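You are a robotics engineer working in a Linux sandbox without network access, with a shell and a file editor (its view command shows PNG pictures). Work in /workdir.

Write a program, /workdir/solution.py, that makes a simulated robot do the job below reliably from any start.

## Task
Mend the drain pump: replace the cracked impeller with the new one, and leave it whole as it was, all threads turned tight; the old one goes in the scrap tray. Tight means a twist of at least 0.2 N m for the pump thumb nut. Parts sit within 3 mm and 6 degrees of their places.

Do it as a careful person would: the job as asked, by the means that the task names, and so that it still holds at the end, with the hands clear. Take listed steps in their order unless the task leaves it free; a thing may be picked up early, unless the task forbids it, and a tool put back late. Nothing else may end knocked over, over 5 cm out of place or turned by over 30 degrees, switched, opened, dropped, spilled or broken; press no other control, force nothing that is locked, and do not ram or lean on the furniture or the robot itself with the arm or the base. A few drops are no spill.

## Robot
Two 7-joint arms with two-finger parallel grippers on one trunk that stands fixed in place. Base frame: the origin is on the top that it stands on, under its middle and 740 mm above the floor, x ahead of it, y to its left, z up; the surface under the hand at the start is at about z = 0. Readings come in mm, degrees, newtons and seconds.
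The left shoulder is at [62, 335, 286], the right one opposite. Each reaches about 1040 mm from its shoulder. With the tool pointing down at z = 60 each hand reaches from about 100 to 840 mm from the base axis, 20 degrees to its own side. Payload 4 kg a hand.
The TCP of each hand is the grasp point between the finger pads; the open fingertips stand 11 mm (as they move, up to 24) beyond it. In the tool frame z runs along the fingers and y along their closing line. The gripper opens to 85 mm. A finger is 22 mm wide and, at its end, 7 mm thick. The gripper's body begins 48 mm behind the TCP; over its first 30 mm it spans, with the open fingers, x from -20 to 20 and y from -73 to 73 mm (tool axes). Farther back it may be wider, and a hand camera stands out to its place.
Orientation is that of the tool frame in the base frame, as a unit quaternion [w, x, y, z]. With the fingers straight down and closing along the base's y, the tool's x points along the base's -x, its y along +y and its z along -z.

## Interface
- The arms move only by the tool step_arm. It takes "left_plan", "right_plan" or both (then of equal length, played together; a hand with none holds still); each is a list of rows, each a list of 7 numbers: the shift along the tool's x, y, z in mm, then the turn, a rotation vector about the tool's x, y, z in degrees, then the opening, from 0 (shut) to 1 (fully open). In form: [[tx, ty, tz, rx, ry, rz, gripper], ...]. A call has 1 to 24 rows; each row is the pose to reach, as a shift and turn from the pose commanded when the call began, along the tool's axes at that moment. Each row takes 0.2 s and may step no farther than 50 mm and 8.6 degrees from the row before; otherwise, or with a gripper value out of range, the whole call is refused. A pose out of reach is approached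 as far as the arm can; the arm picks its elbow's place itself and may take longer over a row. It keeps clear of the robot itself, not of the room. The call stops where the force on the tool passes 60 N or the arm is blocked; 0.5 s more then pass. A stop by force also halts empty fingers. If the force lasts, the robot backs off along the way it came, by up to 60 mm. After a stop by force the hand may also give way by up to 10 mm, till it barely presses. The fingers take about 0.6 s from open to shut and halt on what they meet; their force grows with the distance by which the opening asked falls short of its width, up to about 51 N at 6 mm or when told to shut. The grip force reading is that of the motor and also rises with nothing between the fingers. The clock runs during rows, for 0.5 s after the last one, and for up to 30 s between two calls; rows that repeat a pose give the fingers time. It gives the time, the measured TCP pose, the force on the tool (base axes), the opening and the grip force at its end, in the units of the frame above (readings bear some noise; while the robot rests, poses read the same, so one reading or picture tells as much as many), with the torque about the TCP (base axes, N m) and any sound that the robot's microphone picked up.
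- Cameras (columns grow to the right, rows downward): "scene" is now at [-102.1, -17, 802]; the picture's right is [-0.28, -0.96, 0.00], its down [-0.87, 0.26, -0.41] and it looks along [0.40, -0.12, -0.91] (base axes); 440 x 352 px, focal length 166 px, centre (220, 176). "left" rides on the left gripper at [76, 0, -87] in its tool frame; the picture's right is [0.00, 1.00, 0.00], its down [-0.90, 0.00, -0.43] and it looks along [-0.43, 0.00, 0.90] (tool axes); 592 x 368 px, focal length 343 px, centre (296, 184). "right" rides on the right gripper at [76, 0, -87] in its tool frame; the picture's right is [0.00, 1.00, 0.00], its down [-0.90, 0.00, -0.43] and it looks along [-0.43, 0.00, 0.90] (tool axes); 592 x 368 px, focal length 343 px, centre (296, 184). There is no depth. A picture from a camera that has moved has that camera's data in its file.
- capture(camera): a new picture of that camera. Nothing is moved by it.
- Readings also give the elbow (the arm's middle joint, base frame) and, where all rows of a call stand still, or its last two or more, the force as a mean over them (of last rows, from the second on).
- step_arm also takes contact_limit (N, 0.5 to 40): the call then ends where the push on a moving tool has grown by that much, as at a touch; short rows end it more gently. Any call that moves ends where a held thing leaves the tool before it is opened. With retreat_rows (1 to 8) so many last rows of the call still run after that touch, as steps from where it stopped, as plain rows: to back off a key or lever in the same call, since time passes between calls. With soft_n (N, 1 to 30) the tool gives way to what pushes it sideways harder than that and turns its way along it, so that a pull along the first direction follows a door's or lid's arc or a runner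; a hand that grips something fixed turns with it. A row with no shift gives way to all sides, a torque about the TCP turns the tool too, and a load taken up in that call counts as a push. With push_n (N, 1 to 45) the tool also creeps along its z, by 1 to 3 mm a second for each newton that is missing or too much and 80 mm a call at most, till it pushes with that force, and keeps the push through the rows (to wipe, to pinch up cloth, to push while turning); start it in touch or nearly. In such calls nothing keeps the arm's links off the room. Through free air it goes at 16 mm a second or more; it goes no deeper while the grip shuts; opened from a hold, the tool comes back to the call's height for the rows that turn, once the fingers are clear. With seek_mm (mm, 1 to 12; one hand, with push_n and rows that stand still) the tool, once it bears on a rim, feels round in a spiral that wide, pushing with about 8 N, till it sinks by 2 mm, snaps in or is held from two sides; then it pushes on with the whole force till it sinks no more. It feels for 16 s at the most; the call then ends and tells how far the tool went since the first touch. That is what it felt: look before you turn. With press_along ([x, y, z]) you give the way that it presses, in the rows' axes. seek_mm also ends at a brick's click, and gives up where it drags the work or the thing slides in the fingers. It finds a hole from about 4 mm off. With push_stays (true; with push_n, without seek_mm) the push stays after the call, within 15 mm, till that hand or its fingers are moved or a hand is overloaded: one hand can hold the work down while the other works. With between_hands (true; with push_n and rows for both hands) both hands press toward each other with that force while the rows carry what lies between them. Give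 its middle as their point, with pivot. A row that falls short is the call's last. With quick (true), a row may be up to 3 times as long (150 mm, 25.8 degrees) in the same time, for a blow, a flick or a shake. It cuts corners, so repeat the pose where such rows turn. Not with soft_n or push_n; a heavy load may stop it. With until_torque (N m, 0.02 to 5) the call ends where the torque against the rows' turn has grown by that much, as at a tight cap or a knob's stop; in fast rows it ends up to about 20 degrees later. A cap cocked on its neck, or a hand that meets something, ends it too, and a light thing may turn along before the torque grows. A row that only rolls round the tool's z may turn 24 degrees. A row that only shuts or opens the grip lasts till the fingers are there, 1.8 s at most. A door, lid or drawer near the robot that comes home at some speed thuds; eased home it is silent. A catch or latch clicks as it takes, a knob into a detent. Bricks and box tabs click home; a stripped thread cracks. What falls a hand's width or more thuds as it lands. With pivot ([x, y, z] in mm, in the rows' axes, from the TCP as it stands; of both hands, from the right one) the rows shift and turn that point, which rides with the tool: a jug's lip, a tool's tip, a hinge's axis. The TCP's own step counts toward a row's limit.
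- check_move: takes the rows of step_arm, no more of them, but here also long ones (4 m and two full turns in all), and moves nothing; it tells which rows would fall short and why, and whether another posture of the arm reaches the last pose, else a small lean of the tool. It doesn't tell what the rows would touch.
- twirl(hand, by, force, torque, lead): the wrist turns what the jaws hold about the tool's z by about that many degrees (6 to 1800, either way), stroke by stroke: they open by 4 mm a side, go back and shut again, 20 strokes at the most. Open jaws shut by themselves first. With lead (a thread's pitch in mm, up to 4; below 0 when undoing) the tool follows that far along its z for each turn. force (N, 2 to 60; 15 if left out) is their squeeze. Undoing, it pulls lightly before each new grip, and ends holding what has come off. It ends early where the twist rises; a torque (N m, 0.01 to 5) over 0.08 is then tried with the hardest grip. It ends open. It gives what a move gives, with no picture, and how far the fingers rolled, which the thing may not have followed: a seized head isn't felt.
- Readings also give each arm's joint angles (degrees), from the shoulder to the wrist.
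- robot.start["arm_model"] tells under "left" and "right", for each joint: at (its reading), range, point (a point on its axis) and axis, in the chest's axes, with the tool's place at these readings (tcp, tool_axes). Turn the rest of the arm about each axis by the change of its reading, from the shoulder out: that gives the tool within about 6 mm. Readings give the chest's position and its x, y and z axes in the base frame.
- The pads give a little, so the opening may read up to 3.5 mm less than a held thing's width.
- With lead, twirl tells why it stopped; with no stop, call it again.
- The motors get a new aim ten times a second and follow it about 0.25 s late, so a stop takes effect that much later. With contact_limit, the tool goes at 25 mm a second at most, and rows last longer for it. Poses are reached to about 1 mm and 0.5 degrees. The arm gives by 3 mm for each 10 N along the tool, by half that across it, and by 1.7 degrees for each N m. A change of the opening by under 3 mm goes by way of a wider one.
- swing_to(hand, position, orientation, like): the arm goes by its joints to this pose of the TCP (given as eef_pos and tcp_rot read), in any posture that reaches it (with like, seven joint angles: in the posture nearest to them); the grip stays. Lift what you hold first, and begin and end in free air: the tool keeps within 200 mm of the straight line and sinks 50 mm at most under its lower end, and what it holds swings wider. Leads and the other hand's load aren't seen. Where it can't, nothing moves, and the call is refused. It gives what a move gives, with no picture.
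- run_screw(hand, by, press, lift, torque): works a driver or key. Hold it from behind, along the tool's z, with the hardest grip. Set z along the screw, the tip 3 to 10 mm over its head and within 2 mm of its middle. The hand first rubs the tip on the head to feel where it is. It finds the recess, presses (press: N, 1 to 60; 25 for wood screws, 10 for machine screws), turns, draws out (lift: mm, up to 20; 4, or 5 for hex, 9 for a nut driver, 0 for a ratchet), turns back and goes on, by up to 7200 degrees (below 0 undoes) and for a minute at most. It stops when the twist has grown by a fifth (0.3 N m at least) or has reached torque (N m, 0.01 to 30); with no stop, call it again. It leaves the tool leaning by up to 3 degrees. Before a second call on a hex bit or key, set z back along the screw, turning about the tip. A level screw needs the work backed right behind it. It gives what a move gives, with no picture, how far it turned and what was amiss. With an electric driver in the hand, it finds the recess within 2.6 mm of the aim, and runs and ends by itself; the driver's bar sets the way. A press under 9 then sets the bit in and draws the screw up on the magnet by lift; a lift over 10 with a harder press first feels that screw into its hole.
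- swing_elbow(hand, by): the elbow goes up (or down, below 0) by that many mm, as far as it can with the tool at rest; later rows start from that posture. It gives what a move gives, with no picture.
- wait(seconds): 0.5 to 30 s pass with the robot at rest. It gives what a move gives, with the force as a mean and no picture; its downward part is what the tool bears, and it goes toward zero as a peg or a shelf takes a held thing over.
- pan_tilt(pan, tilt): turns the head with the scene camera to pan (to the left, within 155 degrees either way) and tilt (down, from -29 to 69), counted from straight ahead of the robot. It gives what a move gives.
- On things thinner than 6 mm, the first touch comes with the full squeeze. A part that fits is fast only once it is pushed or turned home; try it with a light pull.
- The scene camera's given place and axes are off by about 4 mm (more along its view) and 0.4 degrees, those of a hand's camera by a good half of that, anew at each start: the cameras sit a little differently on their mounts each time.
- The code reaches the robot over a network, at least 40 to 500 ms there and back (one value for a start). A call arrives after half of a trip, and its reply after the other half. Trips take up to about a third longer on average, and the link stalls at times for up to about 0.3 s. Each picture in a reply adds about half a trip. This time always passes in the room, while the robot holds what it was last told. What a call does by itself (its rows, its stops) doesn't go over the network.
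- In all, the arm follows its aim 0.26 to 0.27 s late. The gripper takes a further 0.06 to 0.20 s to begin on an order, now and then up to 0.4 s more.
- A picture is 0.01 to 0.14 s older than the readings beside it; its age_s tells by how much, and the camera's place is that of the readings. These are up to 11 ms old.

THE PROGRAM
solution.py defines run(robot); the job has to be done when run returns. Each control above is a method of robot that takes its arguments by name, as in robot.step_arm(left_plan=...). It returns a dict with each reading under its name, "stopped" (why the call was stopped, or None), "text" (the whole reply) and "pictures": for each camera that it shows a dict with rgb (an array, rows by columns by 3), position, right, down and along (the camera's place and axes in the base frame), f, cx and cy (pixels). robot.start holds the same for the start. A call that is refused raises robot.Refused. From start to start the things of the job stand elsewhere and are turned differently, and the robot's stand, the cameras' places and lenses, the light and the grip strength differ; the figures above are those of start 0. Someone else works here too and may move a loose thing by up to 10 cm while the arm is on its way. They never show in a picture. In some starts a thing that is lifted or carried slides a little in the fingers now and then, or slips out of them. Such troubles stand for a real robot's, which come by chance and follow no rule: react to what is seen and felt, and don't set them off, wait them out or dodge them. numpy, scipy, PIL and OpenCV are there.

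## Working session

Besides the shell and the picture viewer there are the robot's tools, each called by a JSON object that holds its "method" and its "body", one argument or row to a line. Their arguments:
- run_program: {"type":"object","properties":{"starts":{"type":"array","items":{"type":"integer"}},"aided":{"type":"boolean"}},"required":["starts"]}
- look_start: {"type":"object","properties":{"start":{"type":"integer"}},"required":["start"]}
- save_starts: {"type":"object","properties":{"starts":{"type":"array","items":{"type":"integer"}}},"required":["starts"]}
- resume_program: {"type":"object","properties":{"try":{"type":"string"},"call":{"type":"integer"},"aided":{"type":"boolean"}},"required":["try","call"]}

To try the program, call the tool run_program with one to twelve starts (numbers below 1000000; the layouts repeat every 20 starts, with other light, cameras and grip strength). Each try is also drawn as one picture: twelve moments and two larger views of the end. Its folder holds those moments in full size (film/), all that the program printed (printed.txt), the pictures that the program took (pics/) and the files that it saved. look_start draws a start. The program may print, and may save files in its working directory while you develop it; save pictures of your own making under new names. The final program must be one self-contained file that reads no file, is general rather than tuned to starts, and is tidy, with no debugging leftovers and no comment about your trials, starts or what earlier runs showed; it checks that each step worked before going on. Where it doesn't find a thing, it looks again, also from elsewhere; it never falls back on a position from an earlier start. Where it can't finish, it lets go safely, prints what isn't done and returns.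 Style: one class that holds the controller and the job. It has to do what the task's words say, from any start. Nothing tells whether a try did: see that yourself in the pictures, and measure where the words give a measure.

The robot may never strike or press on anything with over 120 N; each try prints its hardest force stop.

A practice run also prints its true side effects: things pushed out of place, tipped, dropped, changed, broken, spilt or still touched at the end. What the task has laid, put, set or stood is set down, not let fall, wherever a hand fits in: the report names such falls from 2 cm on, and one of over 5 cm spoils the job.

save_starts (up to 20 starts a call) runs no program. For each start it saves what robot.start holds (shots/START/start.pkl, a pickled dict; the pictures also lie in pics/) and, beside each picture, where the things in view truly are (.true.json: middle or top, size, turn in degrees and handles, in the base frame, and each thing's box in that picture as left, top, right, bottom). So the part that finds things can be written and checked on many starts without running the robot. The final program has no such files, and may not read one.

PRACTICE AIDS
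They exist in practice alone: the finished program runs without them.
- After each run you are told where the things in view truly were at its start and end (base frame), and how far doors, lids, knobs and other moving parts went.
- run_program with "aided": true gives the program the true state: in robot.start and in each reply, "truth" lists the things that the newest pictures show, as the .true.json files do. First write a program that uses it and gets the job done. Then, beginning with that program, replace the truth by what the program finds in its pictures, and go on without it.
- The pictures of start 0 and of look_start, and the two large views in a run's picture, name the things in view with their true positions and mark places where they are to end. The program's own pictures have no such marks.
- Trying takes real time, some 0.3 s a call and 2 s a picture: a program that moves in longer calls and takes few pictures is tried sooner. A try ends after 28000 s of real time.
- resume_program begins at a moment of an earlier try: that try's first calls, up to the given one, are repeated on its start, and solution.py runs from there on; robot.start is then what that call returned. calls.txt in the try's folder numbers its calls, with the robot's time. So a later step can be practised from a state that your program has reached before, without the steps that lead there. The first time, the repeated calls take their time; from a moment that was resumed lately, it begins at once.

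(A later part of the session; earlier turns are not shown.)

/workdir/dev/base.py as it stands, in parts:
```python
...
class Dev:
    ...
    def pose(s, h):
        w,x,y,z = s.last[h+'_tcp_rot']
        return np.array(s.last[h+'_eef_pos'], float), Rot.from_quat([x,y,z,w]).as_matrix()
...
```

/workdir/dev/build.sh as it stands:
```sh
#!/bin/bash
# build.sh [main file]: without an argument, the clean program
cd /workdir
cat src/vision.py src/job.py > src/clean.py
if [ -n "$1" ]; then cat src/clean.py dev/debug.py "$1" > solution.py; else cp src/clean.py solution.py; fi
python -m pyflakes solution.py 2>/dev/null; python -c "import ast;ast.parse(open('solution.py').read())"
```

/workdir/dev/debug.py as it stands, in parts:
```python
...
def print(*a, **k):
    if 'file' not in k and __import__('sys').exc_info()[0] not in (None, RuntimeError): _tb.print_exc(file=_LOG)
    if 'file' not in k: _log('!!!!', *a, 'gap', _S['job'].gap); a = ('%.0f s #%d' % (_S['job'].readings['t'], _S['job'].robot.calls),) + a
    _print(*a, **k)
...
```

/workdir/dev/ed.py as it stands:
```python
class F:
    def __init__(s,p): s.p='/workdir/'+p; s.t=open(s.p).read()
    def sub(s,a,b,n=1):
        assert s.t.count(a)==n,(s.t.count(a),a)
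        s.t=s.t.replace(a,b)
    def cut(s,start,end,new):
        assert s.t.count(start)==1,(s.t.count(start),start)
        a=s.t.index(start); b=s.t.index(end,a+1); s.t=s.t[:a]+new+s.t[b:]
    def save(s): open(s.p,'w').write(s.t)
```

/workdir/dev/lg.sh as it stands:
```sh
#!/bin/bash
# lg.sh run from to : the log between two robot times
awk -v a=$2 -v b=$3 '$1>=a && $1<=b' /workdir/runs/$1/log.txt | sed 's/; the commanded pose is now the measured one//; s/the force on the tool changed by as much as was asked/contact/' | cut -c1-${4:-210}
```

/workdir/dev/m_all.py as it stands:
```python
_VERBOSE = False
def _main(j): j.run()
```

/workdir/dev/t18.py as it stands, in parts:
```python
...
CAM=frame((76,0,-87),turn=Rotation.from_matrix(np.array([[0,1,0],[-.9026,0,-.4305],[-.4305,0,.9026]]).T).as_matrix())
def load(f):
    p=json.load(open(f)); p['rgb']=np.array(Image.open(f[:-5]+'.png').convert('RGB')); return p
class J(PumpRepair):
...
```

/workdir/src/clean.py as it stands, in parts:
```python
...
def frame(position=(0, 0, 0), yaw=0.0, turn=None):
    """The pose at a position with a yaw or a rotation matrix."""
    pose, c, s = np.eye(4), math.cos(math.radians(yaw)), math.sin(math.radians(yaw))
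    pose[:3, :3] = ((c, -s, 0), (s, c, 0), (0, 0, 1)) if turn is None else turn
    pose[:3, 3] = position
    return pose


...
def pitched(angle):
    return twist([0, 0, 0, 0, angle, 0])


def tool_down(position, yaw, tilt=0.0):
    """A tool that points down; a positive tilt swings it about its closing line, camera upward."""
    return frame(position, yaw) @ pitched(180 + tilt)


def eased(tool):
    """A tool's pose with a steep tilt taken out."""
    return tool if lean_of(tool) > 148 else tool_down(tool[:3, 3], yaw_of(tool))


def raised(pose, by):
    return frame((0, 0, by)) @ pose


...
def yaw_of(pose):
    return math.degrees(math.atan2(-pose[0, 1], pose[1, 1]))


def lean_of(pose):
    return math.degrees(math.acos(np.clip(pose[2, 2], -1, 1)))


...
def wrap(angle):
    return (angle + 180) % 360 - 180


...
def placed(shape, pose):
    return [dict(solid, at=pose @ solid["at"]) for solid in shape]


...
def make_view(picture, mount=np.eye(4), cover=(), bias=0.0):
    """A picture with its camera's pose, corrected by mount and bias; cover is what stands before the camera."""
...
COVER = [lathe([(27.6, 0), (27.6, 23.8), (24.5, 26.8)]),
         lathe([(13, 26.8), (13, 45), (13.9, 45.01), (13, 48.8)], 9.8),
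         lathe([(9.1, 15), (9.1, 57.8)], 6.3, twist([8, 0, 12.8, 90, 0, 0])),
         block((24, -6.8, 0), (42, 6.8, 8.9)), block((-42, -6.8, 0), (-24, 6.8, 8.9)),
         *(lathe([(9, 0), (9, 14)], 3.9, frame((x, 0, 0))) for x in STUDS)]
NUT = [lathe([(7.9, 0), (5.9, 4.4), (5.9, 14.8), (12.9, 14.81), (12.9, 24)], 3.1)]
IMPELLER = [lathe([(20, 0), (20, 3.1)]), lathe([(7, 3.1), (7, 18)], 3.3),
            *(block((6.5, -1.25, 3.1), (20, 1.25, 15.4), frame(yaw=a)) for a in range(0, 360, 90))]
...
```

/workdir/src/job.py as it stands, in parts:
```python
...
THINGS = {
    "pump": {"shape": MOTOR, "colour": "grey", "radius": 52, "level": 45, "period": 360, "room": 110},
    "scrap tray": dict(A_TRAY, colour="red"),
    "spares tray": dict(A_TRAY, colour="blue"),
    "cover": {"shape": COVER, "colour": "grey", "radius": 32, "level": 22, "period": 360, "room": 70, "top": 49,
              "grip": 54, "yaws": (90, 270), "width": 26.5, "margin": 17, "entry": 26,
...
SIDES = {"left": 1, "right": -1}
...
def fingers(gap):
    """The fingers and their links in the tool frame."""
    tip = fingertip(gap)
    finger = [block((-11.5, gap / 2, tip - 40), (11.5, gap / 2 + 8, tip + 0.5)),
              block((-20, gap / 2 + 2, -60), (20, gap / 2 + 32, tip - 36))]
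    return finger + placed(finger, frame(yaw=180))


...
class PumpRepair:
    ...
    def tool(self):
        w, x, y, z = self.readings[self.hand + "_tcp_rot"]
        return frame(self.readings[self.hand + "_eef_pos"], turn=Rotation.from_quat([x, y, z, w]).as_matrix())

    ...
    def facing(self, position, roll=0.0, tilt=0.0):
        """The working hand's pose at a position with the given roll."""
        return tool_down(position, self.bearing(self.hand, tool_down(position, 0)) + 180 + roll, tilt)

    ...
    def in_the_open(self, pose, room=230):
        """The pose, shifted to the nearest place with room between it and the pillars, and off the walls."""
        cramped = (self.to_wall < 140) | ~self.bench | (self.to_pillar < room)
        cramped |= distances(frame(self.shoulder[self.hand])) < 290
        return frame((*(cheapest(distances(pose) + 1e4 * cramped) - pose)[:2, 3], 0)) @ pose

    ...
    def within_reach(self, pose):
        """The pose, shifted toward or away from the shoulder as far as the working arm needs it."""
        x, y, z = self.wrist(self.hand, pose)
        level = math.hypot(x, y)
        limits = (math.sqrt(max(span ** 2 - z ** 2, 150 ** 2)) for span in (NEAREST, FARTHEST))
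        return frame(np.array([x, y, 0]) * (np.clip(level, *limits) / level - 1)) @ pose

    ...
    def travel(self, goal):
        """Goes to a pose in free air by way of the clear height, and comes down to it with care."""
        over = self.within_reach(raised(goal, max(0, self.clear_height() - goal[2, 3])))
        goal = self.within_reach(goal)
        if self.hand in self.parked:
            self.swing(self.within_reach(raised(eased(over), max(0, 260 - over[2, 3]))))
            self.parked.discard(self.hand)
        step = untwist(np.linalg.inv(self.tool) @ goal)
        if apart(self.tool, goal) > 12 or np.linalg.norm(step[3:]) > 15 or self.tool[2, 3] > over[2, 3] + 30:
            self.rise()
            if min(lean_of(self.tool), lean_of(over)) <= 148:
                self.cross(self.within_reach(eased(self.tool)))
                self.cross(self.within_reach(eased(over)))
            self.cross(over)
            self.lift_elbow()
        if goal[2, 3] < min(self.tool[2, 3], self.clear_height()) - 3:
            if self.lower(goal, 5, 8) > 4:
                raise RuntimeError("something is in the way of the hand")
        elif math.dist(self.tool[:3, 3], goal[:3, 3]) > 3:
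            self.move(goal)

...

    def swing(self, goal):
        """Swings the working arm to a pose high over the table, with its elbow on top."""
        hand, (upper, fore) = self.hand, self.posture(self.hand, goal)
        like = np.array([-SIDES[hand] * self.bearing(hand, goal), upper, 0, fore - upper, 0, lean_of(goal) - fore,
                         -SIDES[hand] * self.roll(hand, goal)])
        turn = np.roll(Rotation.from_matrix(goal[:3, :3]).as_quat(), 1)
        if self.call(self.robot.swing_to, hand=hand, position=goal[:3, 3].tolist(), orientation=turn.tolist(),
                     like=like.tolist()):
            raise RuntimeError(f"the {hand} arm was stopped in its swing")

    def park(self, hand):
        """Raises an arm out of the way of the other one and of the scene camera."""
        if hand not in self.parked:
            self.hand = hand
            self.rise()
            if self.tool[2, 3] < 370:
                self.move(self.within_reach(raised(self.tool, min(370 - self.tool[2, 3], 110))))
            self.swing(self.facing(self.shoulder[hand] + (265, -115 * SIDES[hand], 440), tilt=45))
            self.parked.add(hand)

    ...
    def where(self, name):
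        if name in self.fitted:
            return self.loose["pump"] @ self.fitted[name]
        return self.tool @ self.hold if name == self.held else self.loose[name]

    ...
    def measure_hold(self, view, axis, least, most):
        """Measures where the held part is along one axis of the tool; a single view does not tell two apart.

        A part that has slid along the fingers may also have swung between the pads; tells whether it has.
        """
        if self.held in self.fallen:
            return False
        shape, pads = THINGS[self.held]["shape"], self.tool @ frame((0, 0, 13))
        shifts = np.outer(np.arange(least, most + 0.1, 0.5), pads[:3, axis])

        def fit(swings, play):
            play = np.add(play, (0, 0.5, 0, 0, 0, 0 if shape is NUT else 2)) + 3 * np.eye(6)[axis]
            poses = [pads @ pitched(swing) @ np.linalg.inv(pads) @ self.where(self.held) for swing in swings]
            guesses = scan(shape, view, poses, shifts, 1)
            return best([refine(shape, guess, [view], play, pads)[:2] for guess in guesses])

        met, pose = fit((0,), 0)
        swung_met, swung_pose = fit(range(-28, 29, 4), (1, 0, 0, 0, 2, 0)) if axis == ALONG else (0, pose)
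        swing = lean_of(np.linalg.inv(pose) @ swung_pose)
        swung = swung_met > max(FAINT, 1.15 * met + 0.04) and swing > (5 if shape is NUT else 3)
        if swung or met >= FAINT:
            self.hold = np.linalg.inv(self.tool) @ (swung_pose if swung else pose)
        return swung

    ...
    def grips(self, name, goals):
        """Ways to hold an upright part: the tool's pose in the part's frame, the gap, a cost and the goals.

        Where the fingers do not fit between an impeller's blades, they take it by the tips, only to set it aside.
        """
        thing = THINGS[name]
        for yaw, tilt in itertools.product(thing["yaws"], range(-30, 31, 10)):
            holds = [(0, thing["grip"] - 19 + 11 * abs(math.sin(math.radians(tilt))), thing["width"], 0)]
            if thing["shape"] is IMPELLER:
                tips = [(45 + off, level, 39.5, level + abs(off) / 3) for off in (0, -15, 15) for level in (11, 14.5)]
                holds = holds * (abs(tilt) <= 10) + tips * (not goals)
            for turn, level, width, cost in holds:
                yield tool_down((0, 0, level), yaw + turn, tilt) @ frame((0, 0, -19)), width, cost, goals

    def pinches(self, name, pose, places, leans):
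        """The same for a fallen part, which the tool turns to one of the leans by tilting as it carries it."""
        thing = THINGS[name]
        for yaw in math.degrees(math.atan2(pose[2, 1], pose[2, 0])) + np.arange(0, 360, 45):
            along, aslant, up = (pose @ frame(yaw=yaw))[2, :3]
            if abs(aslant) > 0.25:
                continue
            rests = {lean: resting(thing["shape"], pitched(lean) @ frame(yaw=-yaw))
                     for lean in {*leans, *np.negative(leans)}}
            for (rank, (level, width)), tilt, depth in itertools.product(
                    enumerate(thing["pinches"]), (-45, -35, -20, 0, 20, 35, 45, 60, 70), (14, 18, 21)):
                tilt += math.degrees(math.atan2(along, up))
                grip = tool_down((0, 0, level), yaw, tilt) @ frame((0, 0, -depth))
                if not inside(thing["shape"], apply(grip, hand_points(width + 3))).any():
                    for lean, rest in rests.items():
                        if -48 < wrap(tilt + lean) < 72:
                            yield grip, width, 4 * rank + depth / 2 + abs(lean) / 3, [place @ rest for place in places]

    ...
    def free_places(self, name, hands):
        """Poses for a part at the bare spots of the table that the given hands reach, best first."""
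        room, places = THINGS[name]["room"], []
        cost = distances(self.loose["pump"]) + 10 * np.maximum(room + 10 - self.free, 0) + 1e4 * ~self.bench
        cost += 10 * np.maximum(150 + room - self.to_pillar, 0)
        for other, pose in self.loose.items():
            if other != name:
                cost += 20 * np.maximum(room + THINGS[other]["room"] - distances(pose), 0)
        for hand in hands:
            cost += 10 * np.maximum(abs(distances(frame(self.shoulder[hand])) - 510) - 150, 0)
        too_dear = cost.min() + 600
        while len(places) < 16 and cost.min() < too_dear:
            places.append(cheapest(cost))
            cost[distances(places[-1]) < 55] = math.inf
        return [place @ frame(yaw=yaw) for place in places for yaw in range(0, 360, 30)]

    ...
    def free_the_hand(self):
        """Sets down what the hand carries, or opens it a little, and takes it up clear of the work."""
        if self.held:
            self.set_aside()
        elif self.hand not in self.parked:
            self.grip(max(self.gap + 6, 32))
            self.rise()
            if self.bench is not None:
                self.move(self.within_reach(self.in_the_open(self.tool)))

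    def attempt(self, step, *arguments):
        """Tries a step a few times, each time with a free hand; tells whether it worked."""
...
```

```bash
cd /workdir; grep "free place\|hold 2 cover" runs/040_start138/log.txt | cut -c1-190; dev/lg.sh 040_start138 598 616 200; echo; dev/lg.sh 040_start136 535 562 220; echo; dev/lg.sh 040_start153 672 800 200 | grep -v "step_arm\|spares\|open ("
```

```text
 240.6    free place first nut [ 189. -132.]
 440.6    free place second nut [393.  81.]
 478.8    free place cover [456. 270.]
 483.5      pic 32 hold 2 cover  met 0.40 of 4 [0.37 0.36 0.18] [-0.47  0.02 52.93] (455.6 268.3 131.5 y-90.7 l0.1) TRUE [441.0, 270.0] z130.0 yaw -98.0 tilt 1 0.4s
 490.6      pic 33 hold 2 cover  met 0.42 of 4 [0.41 0.38 0.24] [-0.47 -0.08 53.16] (455.8 271.0 7.5 y-90.2 l0.2) TRUE [441.0, 273.0] z6.0 yaw -98.0 tilt 2 0.4s
 606.8        pic 50 examine cover True met 0.66 of 12 [0.63 0.47 0.39 0.34] (458.5 359.3 0.0 y-98.8 l0.0) lean 0 TRUE [443.0, 361.0] z0.0 yaw -99.0 tilt 0 2.1s
 606.8      NO PLAN cover
 612.2      pic 51 spot cover True met 0.65 of 3 [0.64 0.39] (458.2 359.6 0.0 y-98.8 l0.0) TRUE [443.0, 361.0] z0.0 yaw -99.0 tilt 0 0.2s
 612.2  !!!! Trouble: no hand can take the cover where it is gap 85.1
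 612.2  > free_the_hand left #383
 613.6    open (392.2 292.8 259.7 y172.9 l14.9) (393.0 294.0 259.7 y172.9 l14.9)
 614.5  > fit cover left #385
 614.5    NO PLAN cover
 614.5    > pick cover left #385
 614.5      NO PLAN cover
 614.5      pic 52 spot cover True met 0.67 of 3 [0.64 0.53] (458.5 359.2 0.0 y-98.8 l0.0) TRUE [443.0, 361.0] z0.0 yaw -99.0 tilt 0 0.2s
 614.5  !!!! Trouble: no hand can take the cover where it is gap 85.1
 614.5  > free_the_hand left #386
 615.9    open (393.4 294.1 259.7 y172.9 l14.9) (393.0 294.0 259.7 y172.9 l14.9)

 536.6      lower short 1.3 (257.4 -274.9 53.7 y95.7 l0.3)
 536.6      pic 37 hold 2 cracked impeller  met 0.53 of 4 [0.52 0.42 0.38] [ 0.    0.14 28.82] (257.3 -274.8 24.9 y-38.9 l0.3) TRUE [257.0, -275.0] z24.0 yaw -39.0 tilt 1 0.2s
 536.6      pic 37 spot scrap tray True met 0.75 of 3 [0.43 0.28] (256.5 -275.6 0.0 y21.1 l0.0) TRUE [256.0, -276.0] z0.0 yaw -69.0 tilt 0 0.4s
 540.6      #306 step_arm {'contact_limit': 5.0} [256.4, -276.3, 33.4] F [-0.6, 0.7, 1.0] T 0.02 gap 24.6 q [72, 60, 0, 60, 0, 60, 12] elb [179, -12, 496] ["stopped in row 15 (left hand): contact; the commanded pose now 
 544.4      lower short 12.6 (256.4 -276.3 33.4 y95.7 l0.2)
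 548.7    pic 38 spot scrap tray True met 0.65 of 3 [0.44 0.41] (256.4 -275.8 0.0 y21.1 l0.0) TRUE [256.0, -276.0] z0.0 yaw -69.0 tilt 0 0.3s
 548.7    pic 38 spot spares tray False no fit None TRUE [268.0, 242.0] z0.0 yaw -78.0 tilt 0 0.0s
 548.7    pic 38 spot cracked impeller True met 0.63 of 3 [0.49 0.42] (256.0 -274.5 4.0 y-39.4 l0.0) TRUE [256.0, -275.0] z4.0 yaw -39.0 tilt 0 0.3s
 548.7  STEP ('new impeller',) #309
 548.7  > fit new impeller left #309
 548.7    > pick new impeller left #309
 552.9  !!!! Trouble: it found no way there; nothing moved gap 35.6
 552.9  > free_the_hand left #311
 554.4    open (256.1 -274.4 266.0 y95.7 l0.2) (282.0 -264.0 266.0 y95.7 l0.2)
 555.4  > fit new impeller left #313
 555.4    > pick new impeller left #313
 556.8      #315 swing_to {'hand': 'left'} [326.5, 220.5, 725.4] F [-0.7, 0.3, -0.1] T -0.01 gap 41.8 q [23, -16, 1, 52, -1, 99, 1] elb [-46, 380, 689] 
 561.4      > calibrate right #315
 561.4        > find pump right #315
 561.4          #316 swing_to {'hand': 'right'} [312.0, -69.0, 260.2] F [0.1, -0.2, -0.2] T 0.0 gap 85.4 q [39, 1, -7, 117, 0, 47, 2] elb [66, -333, 708] 

 672.2      #357 swing_to {'hand': 'right'} [321.7, -220.1, 725.4] F [0.3, 0.1, 0.0] T -0.03 gap 35.3 q [23, -16, 1, 52, -1, 99, 1] elb [-49, -384, 687] 
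 675.1      #358 swing_to {'hand': 'left'} [519.8, 273.2, 259.8] F [-0.5, -0.4, 0.3] T -0.02 gap 35.5 q [7, 23, 0, 86, 0, 71, -7] elb [225, 316, 673] 
 681.7      lower short 1.3 (517.7 271.5 125.3 y179.9 l0.3)
 683.0      pic 52 spot cover True met 0.71 of 3 [0.55 0.51] (520.2 273.1 0.0 y-95.9 l0.0) TRUE [506.0, 275.0] z0.0 yaw -96.0 tilt 0 0.2s
 686.6      pic 53 spot cover True met 0.68 of 3 [0.49 0.48] (520.4 273.0 0.0 y-96.0 l0.0) TRUE [506.0, 275.0] z0.0 yaw -96.0 tilt 0 0.2s
 693.7      lower short 1.5 (521.7 272.7 55.5 y173.9 l0.2)
 695.7      pic 54 hold 0 cover  met 0.62 of 1 [] [-2.15  0.11 56.3 ] (519.2 272.8 -0.0 y-96.0 l0.0) TRUE [505.0, 274.0] z0.0 yaw -96.0 tilt 0 0.1s
 698.4    > put pump 26 left #371
 703.0      pic 55 hold 2 cover  met 0.41 of 4 [0.35 0.31 0.3 ] [-2.14 -0.31 54.18] (350.9 -26.0 130.7 y-73.0 l0.3) TRUE [337.0, -29.0] z128.0 yaw -79.0 tilt 2 0.3s
 703.0      pic 55 spot pump True met 0.65 of 3 [0.49 0.43] (349.9 -25.3 0.0 y-74.0 l0.0) TRUE [351.0, -25.0] z0.0 yaw -74.0 tilt 0 0.3s
 706.9      lower short 1.0 (351.3 -24.3 147.2 y-165.1 l0.3)
 706.9      pic 56 hold 2 cover  met 0.45 of 4 [0.39 0.38 0.26] [-2.15 -0.14 54.89] (349.3 -24.5 92.3 y-73.7 l0.2) TRUE [335.0, -27.0] z90.0 yaw -80.0 tilt 2 0.3s
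 706.9      pic 56 spot pump True met 0.59 of 3 [0.35 0.35] (350.3 -25.3 0.0 y-73.8 l0.0) TRUE [351.0, -25.0] z0.0 yaw -74.0 tilt 0 0.3s
 713.8      lower short 32.2 (352.5 -24.8 139.1 y-165.6 l0.2)
 715.1      pic 57 hold 2 cover  met 0.46 of 4 [0.43 0.39 0.25] [-2.15 -0.2  54.67] (351.1 -25.4 91.9 y-74.0 l0.2) TRUE [337.0, -28.0] z89.0 yaw -81.0 tilt 2 0.3s
 715.1      pic 57 spot pump True met 0.56 of 3 [0.37 0.36] (350.2 -25.3 0.0 y-73.9 l0.0) TRUE [351.0, -25.0] z0.0 yaw -74.0 tilt 0 0.3s
 721.9      lower short 32.3 (351.9 -24.6 139.0 y-165.6 l0.2)
 723.2      pic 58 hold 2 cover  met 0.45 of 4 [0.38 0.24 0.21] [-2.15  0.12 54.99] (349.9 -24.6 92.4 y-74.1 l0.1) TRUE [336.0, -27.0] z90.0 yaw -81.0 tilt 2 0.3s
 723.2      pic 58 spot pump True met 0.58 of 3 [0.41 0.31] (350.1 -25.3 0.0 y-73.9 l0.0) TRUE [351.0, -25.0] z0.0 yaw -74.0 tilt 0 0.3s
 728.8      lower short 32.1 (352.6 -25.6 139.1 y-165.6 l0.3)
 730.2      pic 59 hold 2 cover  met 0.45 of 4 [0.44 0.36 0.25] [-2.15  0.02 55.29] (350.6 -25.4 92.0 y-73.9 l0.2) TRUE [336.0, -28.0] z90.0 yaw -81.0 tilt 2 0.3s
 730.2      pic 59 spot pump True met 0.58 of 3 [0.38 0.35] (350.4 -25.2 0.0 y-73.9 l0.0) TRUE [351.0, -25.0] z0.0 yaw -74.0 tilt 0 0.3s
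 736.0      lower short 31.6 (351.8 -25.2 138.9 y-165.6 l0.3)
 737.6      pic 60 hold 2 cover  met 0.47 of 4 [0.44 0.38 0.23] [-2.15 -0.28 55.19] (350.6 -24.8 92.2 y-73.8 l0.1) TRUE [336.0, -27.0] z90.0 yaw -81.0 tilt 2 0.3s
 737.6      pic 60 spot pump True met 0.56 of 3 [0.42 0.3 ] (350.2 -25.2 0.0 y-73.9 l0.0) TRUE [351.0, -25.0] z0.0 yaw -74.0 tilt 0 0.3s
 744.6      lower short 32.2 (352.9 -25.6 139.4 y-166.1 l0.2)
 745.9      pic 61 hold 2 cover  met 0.45 of 4 [0.41 0.37 0.19] [-2.15  0.06 54.9 ] (350.2 -26.0 92.7 y-74.4 l0.4) TRUE [336.0, -28.0] z90.0 yaw -81.0 tilt 2 0.4s
 745.9      pic 61 spot pump True met 0.57 of 3 [0.4  0.29] (350.2 -25.2 0.0 y-73.9 l0.0) TRUE [351.0, -25.0] z0.0 yaw -74.0 tilt 0 0.3s
 752.9      lower short 32.2 (353.1 -23.7 139.1 y-165.6 l0.3)
 754.2  !!!! Trouble: the cover does not go down into its place gap 26.1
 754.2  > free_the_hand left #409
 754.2    free place cover [ 462. -165.]
 754.2    > put 0 left #409
 759.2      pic 62 hold 2 cover  met 0.49 of 4 [0.48 0.37 0.26] [-2.15 -0.11 54.97] (461.2 -164.0 129.5 y-149.5 l0.2) TRUE [455.0, -151.0] z127.0 yaw -157.0 tilt 2 0.4s
 767.2      pic 63 hold 2 cover  met 0.49 of 4 [0.49 0.33 0.26] [-2.15  0.02 55.26] (462.3 -164.4 7.1 y-149.7 l0.3) TRUE [457.0, -151.0] z6.0 yaw -157.0 tilt 2 0.4s
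 774.1      lower short 12.4 (463.6 -167.3 55.7 y117.9 l0.5)
 777.6  > fit cover left #421
 777.6    > pick cover left #421
 778.8      pic 64 spot cover True met 0.73 of 3 [0.52 0.48] (462.9 -166.4 0.0 y-157.3 l0.0) TRUE [457.0, -152.0] z0.0 yaw -157.0 tilt 0 0.2s
 782.2      pic 65 spot cover True met 0.71 of 3 [0.51 0.5 ] (463.0 -165.7 0.0 y-157.3 l0.0) TRUE [457.0, -152.0] z0.0 yaw -157.0 tilt 0 0.2s
 789.3      pic 66 hold 0 cover  met 0.64 of 1 [] [ 0.47  0.07 54.5 ] (463.5 -165.9 -0.0 y-157.4 l0.0) TRUE [458.0, -152.0] z0.0 yaw -158.0 tilt 0 0.1s
 791.9    > put pump 26 left #430
 797.0      pic 67 hold 2 cover  met 0.33 of 4 [0.32 0.27 0.26] [ 0.47 -0.31 58.17] (350.1 -23.7 128.1 y-74.0 l0.3) TRUE [335.0, -27.0] z131.0 yaw -77.0 tilt 1 0.3s
 797.0      pic 67 spot pump True met 0.68 of 3 [0.6  0.44] (350.1 -25.4 0.0 y-73.8 l0.0) TRUE [351.0, -25.0] z0.0 yaw -74.0 tilt 0 0.3s
```

View /workdir/runs/040_start138/film.png

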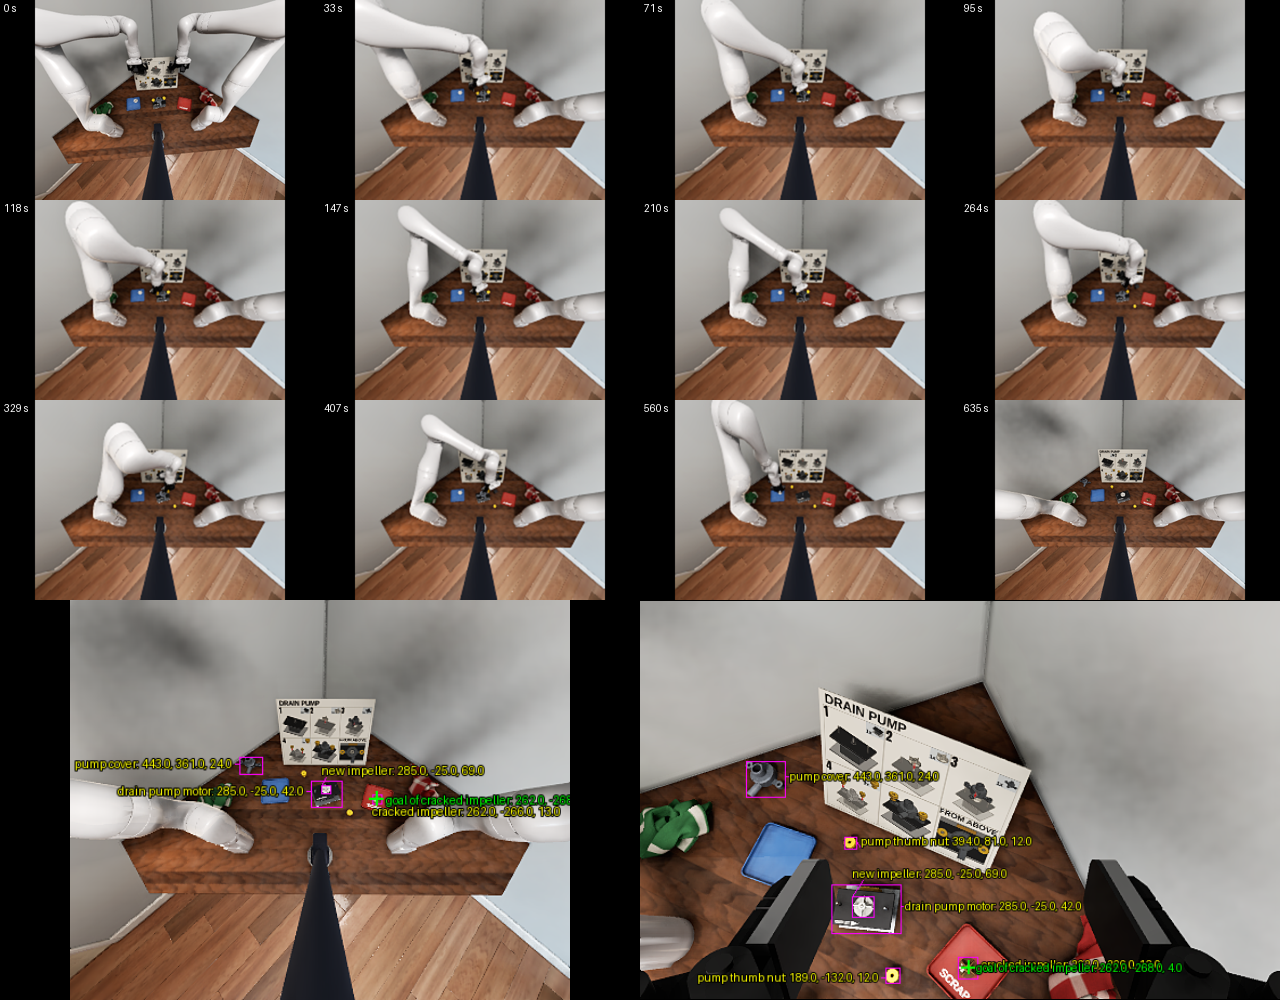

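```bash
cd /workdir/dev && cat > e24.py <<'EOF'
from ed import F
j=F('src/job.py')
j.cut('''        Where the fingers do not fit between''','''    def pinches(''','''        Some serve only to set it aside: an impeller by the tips of its blades, the cover from any side.
        """
        thing = THINGS[name]
        for yaw, tilt in itertools.product(thing["yaws"], range(-30, 31, 10)):
            level, width = thing["grip"] - 19 + 11 * abs(math.sin(math.radians(tilt))), thing["width"]
            holds, makeshifts = [(0, level, width, 0)], []
            if thing["shape"] is IMPELLER:
                holds *= abs(tilt) <= 10
                makeshifts = [(45 + off, z, 39.5, z + abs(off) / 3) for off in (0, -15, 15) for z in (11, 14.5)]
            elif thing["shape"] is COVER:
                makeshifts = [(turn, level, width, 10) for turn in range(15, 180, 15)]
            for turn, level, width, cost in holds if goals else holds + makeshifts:
                yield tool_down((0, 0, level), yaw + turn, tilt) @ frame((0, 0, -19)), width, cost, goals

''')
j.sub('''        A part that has slid along the fingers may also have swung between the pads; tells whether it has.
''','''        The cover may also have rolled between the pads, and any part may have swung; tells whether it has swung.
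''')
j.sub('''            play = np.add(play, (0, 0.5, 0, 0, 0, 0 if shape is NUT else 2)) + 3 * np.eye(6)[axis]
            poses = [pads @ pitched(swing) @ np.linalg.inv(pads) @ self.where(self.held) for swing in swings]
''','''            play = np.add(play, (0, 0.5, 0, 0, 0, 0 if shape is NUT else 3)) + 3 * np.eye(6)[axis]
            poses = [pads @ pitched(swing) @ np.linalg.inv(pads) @ self.where(self.held) @ frame(yaw=yaw)
                     for swing in swings for yaw in (range(-12, 13, 4) if shape is COVER else [0])]
''')
j.sub('''            self.swing(self.within_reach(raised(eased(over), max(0, 260 - over[2, 3]))))
''','''            self.swing(self.gateway(goal))
''')
j.sub('''    def swing(self, goal):''','''    def gateway(self, pose):
        """A pose from which the working arm can swing, near the given one: high, in the open and not far across."""
        side = SIDES[self.hand]
        place = self.in_the_open(frame((pose[0, 3], side * max(side * pose[1, 3], -100), 260)))
        return self.within_reach(self.facing(place[:3, 3]))

    def swing(self, goal):''')
j.sub('''            if self.tool[2, 3] < 370:
''','''            if self.bench is not None:
                self.travel(self.gateway(self.tool))
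            elif self.tool[2, 3] < 370:
''')
j.sub('''        cost += 10 * np.maximum(150 + room - self.to_pillar, 0)
''','''        cost += 10 * np.maximum(150 + room - self.to_pillar, 0) + 3 * np.maximum(190 - self.to_wall, 0)
''')
j.save()
EOF
PYTHONPATH=. python e24.py; cd ..; dev/build.sh dev/m_all.py; awk 'length>120{print FILENAME": "FNR": "length}' src/job.py
cat > dev/t21.py <<'EOF'
"""offline: the cover's hold in all logged pictures"""
from t18 import *
def one(run):
    log=open(f'/workdir/runs/{run}/log.txt').read()
    st=pickle.load(open(sorted(glob.glob(f'/workdir/runs/{run}/state_*.pkl'))[-1],'rb'))
    fs=sorted(f for f in glob.glob(f'/workdir/runs/{run}/pics/*.json') if 'true' not in f and not f.split('/')[-1].startswith('000'))
    j=J.__new__(J); j.__dict__.update(st); j.held='cover'; j.fallen=set(); j.fitted={}; j.gap=26.3; out=[]
    for n,ax,x,y,z,yaw,tx,ty,tz,tyaw,tilt in re.findall(r'pic (\d+) hold (\d) cover.*\] \((\S+) (\S+) (\S+) y(\S+) l\S+\) TRUE \[(.*?), (.*?)\] z(\S+) yaw (\S+) tilt (\d+)',log):
        f=fs[int(n)-1]; j.hand=f.split('_')[-1][:-5]; p=load(f); m,b=j.mounts[j.hand]
        j.tool=frame(np.negative(b))@make_view(p)['pose']@np.linalg.inv(CAM)
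        v=make_view(p,m,placed(fingers(26.3),j.tool),b)
        if ax=='0': j.hold=np.linalg.inv(j.tool)@frame((float(x),float(y),float(z)),float(yaw))
        t0=time.process_time(); sw=j.measure_hold(v,int(ax),*((-3,3) if ax=='0' else (-7,19))); q=j.where('cover')
        out.append('%s%+.0f(%+.0f) z%+.0f%s'%('*'*(ax=='0'),wrap(yaw_of(q)-float(tyaw)),wrap(float(yaw)-float(tyaw)),q[2,3]-float(tz),' SW%.0f/%s'%(lean_of(q),tilt) if sw else ''))
    return run+' '+' | '.join(out)+' %.1fs'%(time.process_time()-t0)
if __name__=='__main__':
    from multiprocessing import Pool
    with Pool(2) as p:
        for o in p.imap(one,sys.argv[1:]): print(o,flush=True)
EOF
cd dev; export OMP_NUM_THREADS=1; python t21.py $(cd ../runs; ls -d 040_* 034_start12{0,1,2,6,7} 035_start1{23,28,30,34})
```

```text
034_start120 *+0(+0) z-0 | -0(-0) z+1 | *-0(-0) z-0 | +0(+0) z+0 | +0(+0) z+0 1.2s
034_start121 *+0(+0) z-0 | +0(+0) z+0 | *+0(+0) z+0 | -0(-0) z+11 SW11/11 | -0(+0) z-0 | *-0(+0) z-0 | +0(+0) z+1 | +0(+0) z-0 1.2s
034_start122 *+0(+0) z-0 | +0(+0) z+1 | *-0(-0) z-0 | +1(+1) z+0 | +0(+0) z+0 1.2s
034_start126 *-0(+0) z-0 | -0(-0) z-0 | *+0(+0) z+0 | +0(+0) z+0 | -0(-0) z+1 1.2s
034_start127 *+0(+0) z-0 | +0(+0) z-0 | *-0(-0) z+0 | -0(+0) z+1 | -0(+0) z+0 1.2s
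035_start123 *+0(+0) z+0 | +0(+0) z-0 | *+0(+0) z-0 | +1(+1) z+1 | +1(+1) z-0 1.3s
035_start128 *+0(+0) z-0 | +0(+0) z-0 | *-0(-0) z+0 | +0(+0) z-0 | +0(+0) z-0 1.3s
035_start130 *-0(-0) z+0 | +0(+0) z+1 | *-0(-0) z+0 | -0(-0) z+0 | -0(-0) z+0 1.3s
035_start134 *+0(+0) z-0 | -0(+0) z+1 | *-0(+0) z+0 | -1(-1) z+0 | -0(-1) z-0 1.2s
040_start135 *+0(+0) z+0 | +0(+0) z+7 SW6/6 | +0(+6) z+0 | *+0(+0) z+0 | +0(+0) z+0 | -0(-0) z-1 1.2s
040_start136 *-0(-0) z-0 | +0(+0) z-0 | -0(-0) z+0 | *-0(-0) z+0 | +0(+0) z+0 | +0(+0) z+1 1.2s
040_start138 *+0(+0) z+0 | -0(+7) z+1 | +0(+8) z+1 1.2s
040_start139 *+1(+1) z+0 | +0(+0) z+0 | +0(+0) z+0 | *+0(+0) z-0 | +0(+0) z+1 | +0(+0) z+2 1.2s
040_start141 *+0(+0) z+0 | -0(-0) z-0 | +0(+0) z+0 | *+0(+0) z+0 | +0(+0) z+0 | -0(-0) z+0 1.2s
040_start146 *-0(-0) z+0 | -1(-5) z+0 | +0(-4) z+1 | *-0(-0) z+0 | -0(-1) z+2 | -1(-1) z+1 1.2s
040_start149 *-0(-0) z-0 | -0(-0) z+0 | -0(-0) z+0 | *-0(-0) z+0 | +0(+0) z+0 | +0(+0) z-0 1.2s
040_start153 *-0(-0) z-0 | +1(+6) z+2 | -0(+6) z+1 | *+0(+0) z+0 | +0(+6) z+3 | +0(+6) z+3 | +1(+7) z+3 | +1(+7) z+2 | +0(+7) z+3 | +0(+7) z+2 | -0(+7) z+2 | +0(+8) z+2 | -0(+7) z+2 | *+1(+1) z+0 | -0(+3) z+1 | +0(+1) z+1 1.3s
```

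```bash
cd /workdir; ls; ls dev old runs 2>/dev/null | head -150; wc -l src/*.py solution.py; cat dev/build.sh
```

```text
dev
old
pics
runs
shots
solution.py
src
start0
dev:
base.py
build.sh
chk1.py
debug.py
dims.json
e1.py
e10.py
e11.py
e12.py
e13.py
e14.py
e15.py
e16.py
e17.py
e18.py
e19.py
e2.py
e20.py
e21.py
e22.py
e23.py
e24.py
e3.py
e4.py
e5.py
e6.py
e7.py
e8.py
e9.py
ed.py
fitdims.py
fitdims2.py
lg.sh
m_all.py
m_back.py
m_drop.py
m_exp.py
m_leaf.py
m_res.py
m_survey.py
m_upset.py
models.py
mont.py
ortho.py
ov.py
t1.py
t10.py
t11.py
t12.py
t13.py
t14.py
t15.py
t16.py
t17.py
t18.py
t19.py
t2.py
t20.py
t21.py
t3.py
t4.py
t5.py
t6.py
t7.py
t8.py
t9.py
vis.py

old:
job_019.py
job_022.py
job_026.py
job_033.py
vision_019.py
vision_022.py
vision_026.py
vision_033.py

runs:
002_start1
003_start0
004_start0
005_start0
006_start0
007_start0
008_start0
009_start0
010_start0
011_start0
012_start0
013_start0
014_start0
015_start0
016_start1
016_start12
016_start19
016_start4
017_start0
017_start1
018_start2
018_start3
019_start11
019_start12
019_start3
019_start4
020_start12
021_start4
022_start4
023_start4
024_start4
025_start4
026_start4
027_start11
027_start12
027_start17
027_start5
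028_start12
029_start12
030_start12
031_start104
031_start12
032_start104
033_start104
034_start120
034_start121
034_start122
034_start123
034_start126
034_start127
035_start123
035_start128
035_start129
035_start130
035_start133
035_start134
036_start133
037_start133
038_start129
039_start133
040_start135
040_start136
040_start138
040_start139
040_start141
040_start146
040_start149
040_start153
  1466 src/clean.py
  1072 src/job.py
   394 src/vision.py
  1585 solution.py
  4517 total
#!/bin/bash
# build.sh [main file]: without an argument, the clean program
cd /workdir
cat src/vision.py src/job.py > src/clean.py
if [ -n "$1" ]; then cat src/clean.py dev/debug.py "$1" > solution.py; else cp src/clean.py solution.py; fi
python -m pyflakes solution.py 2>/dev/null; python -c "import ast;ast.parse(open('solution.py').read())"
```

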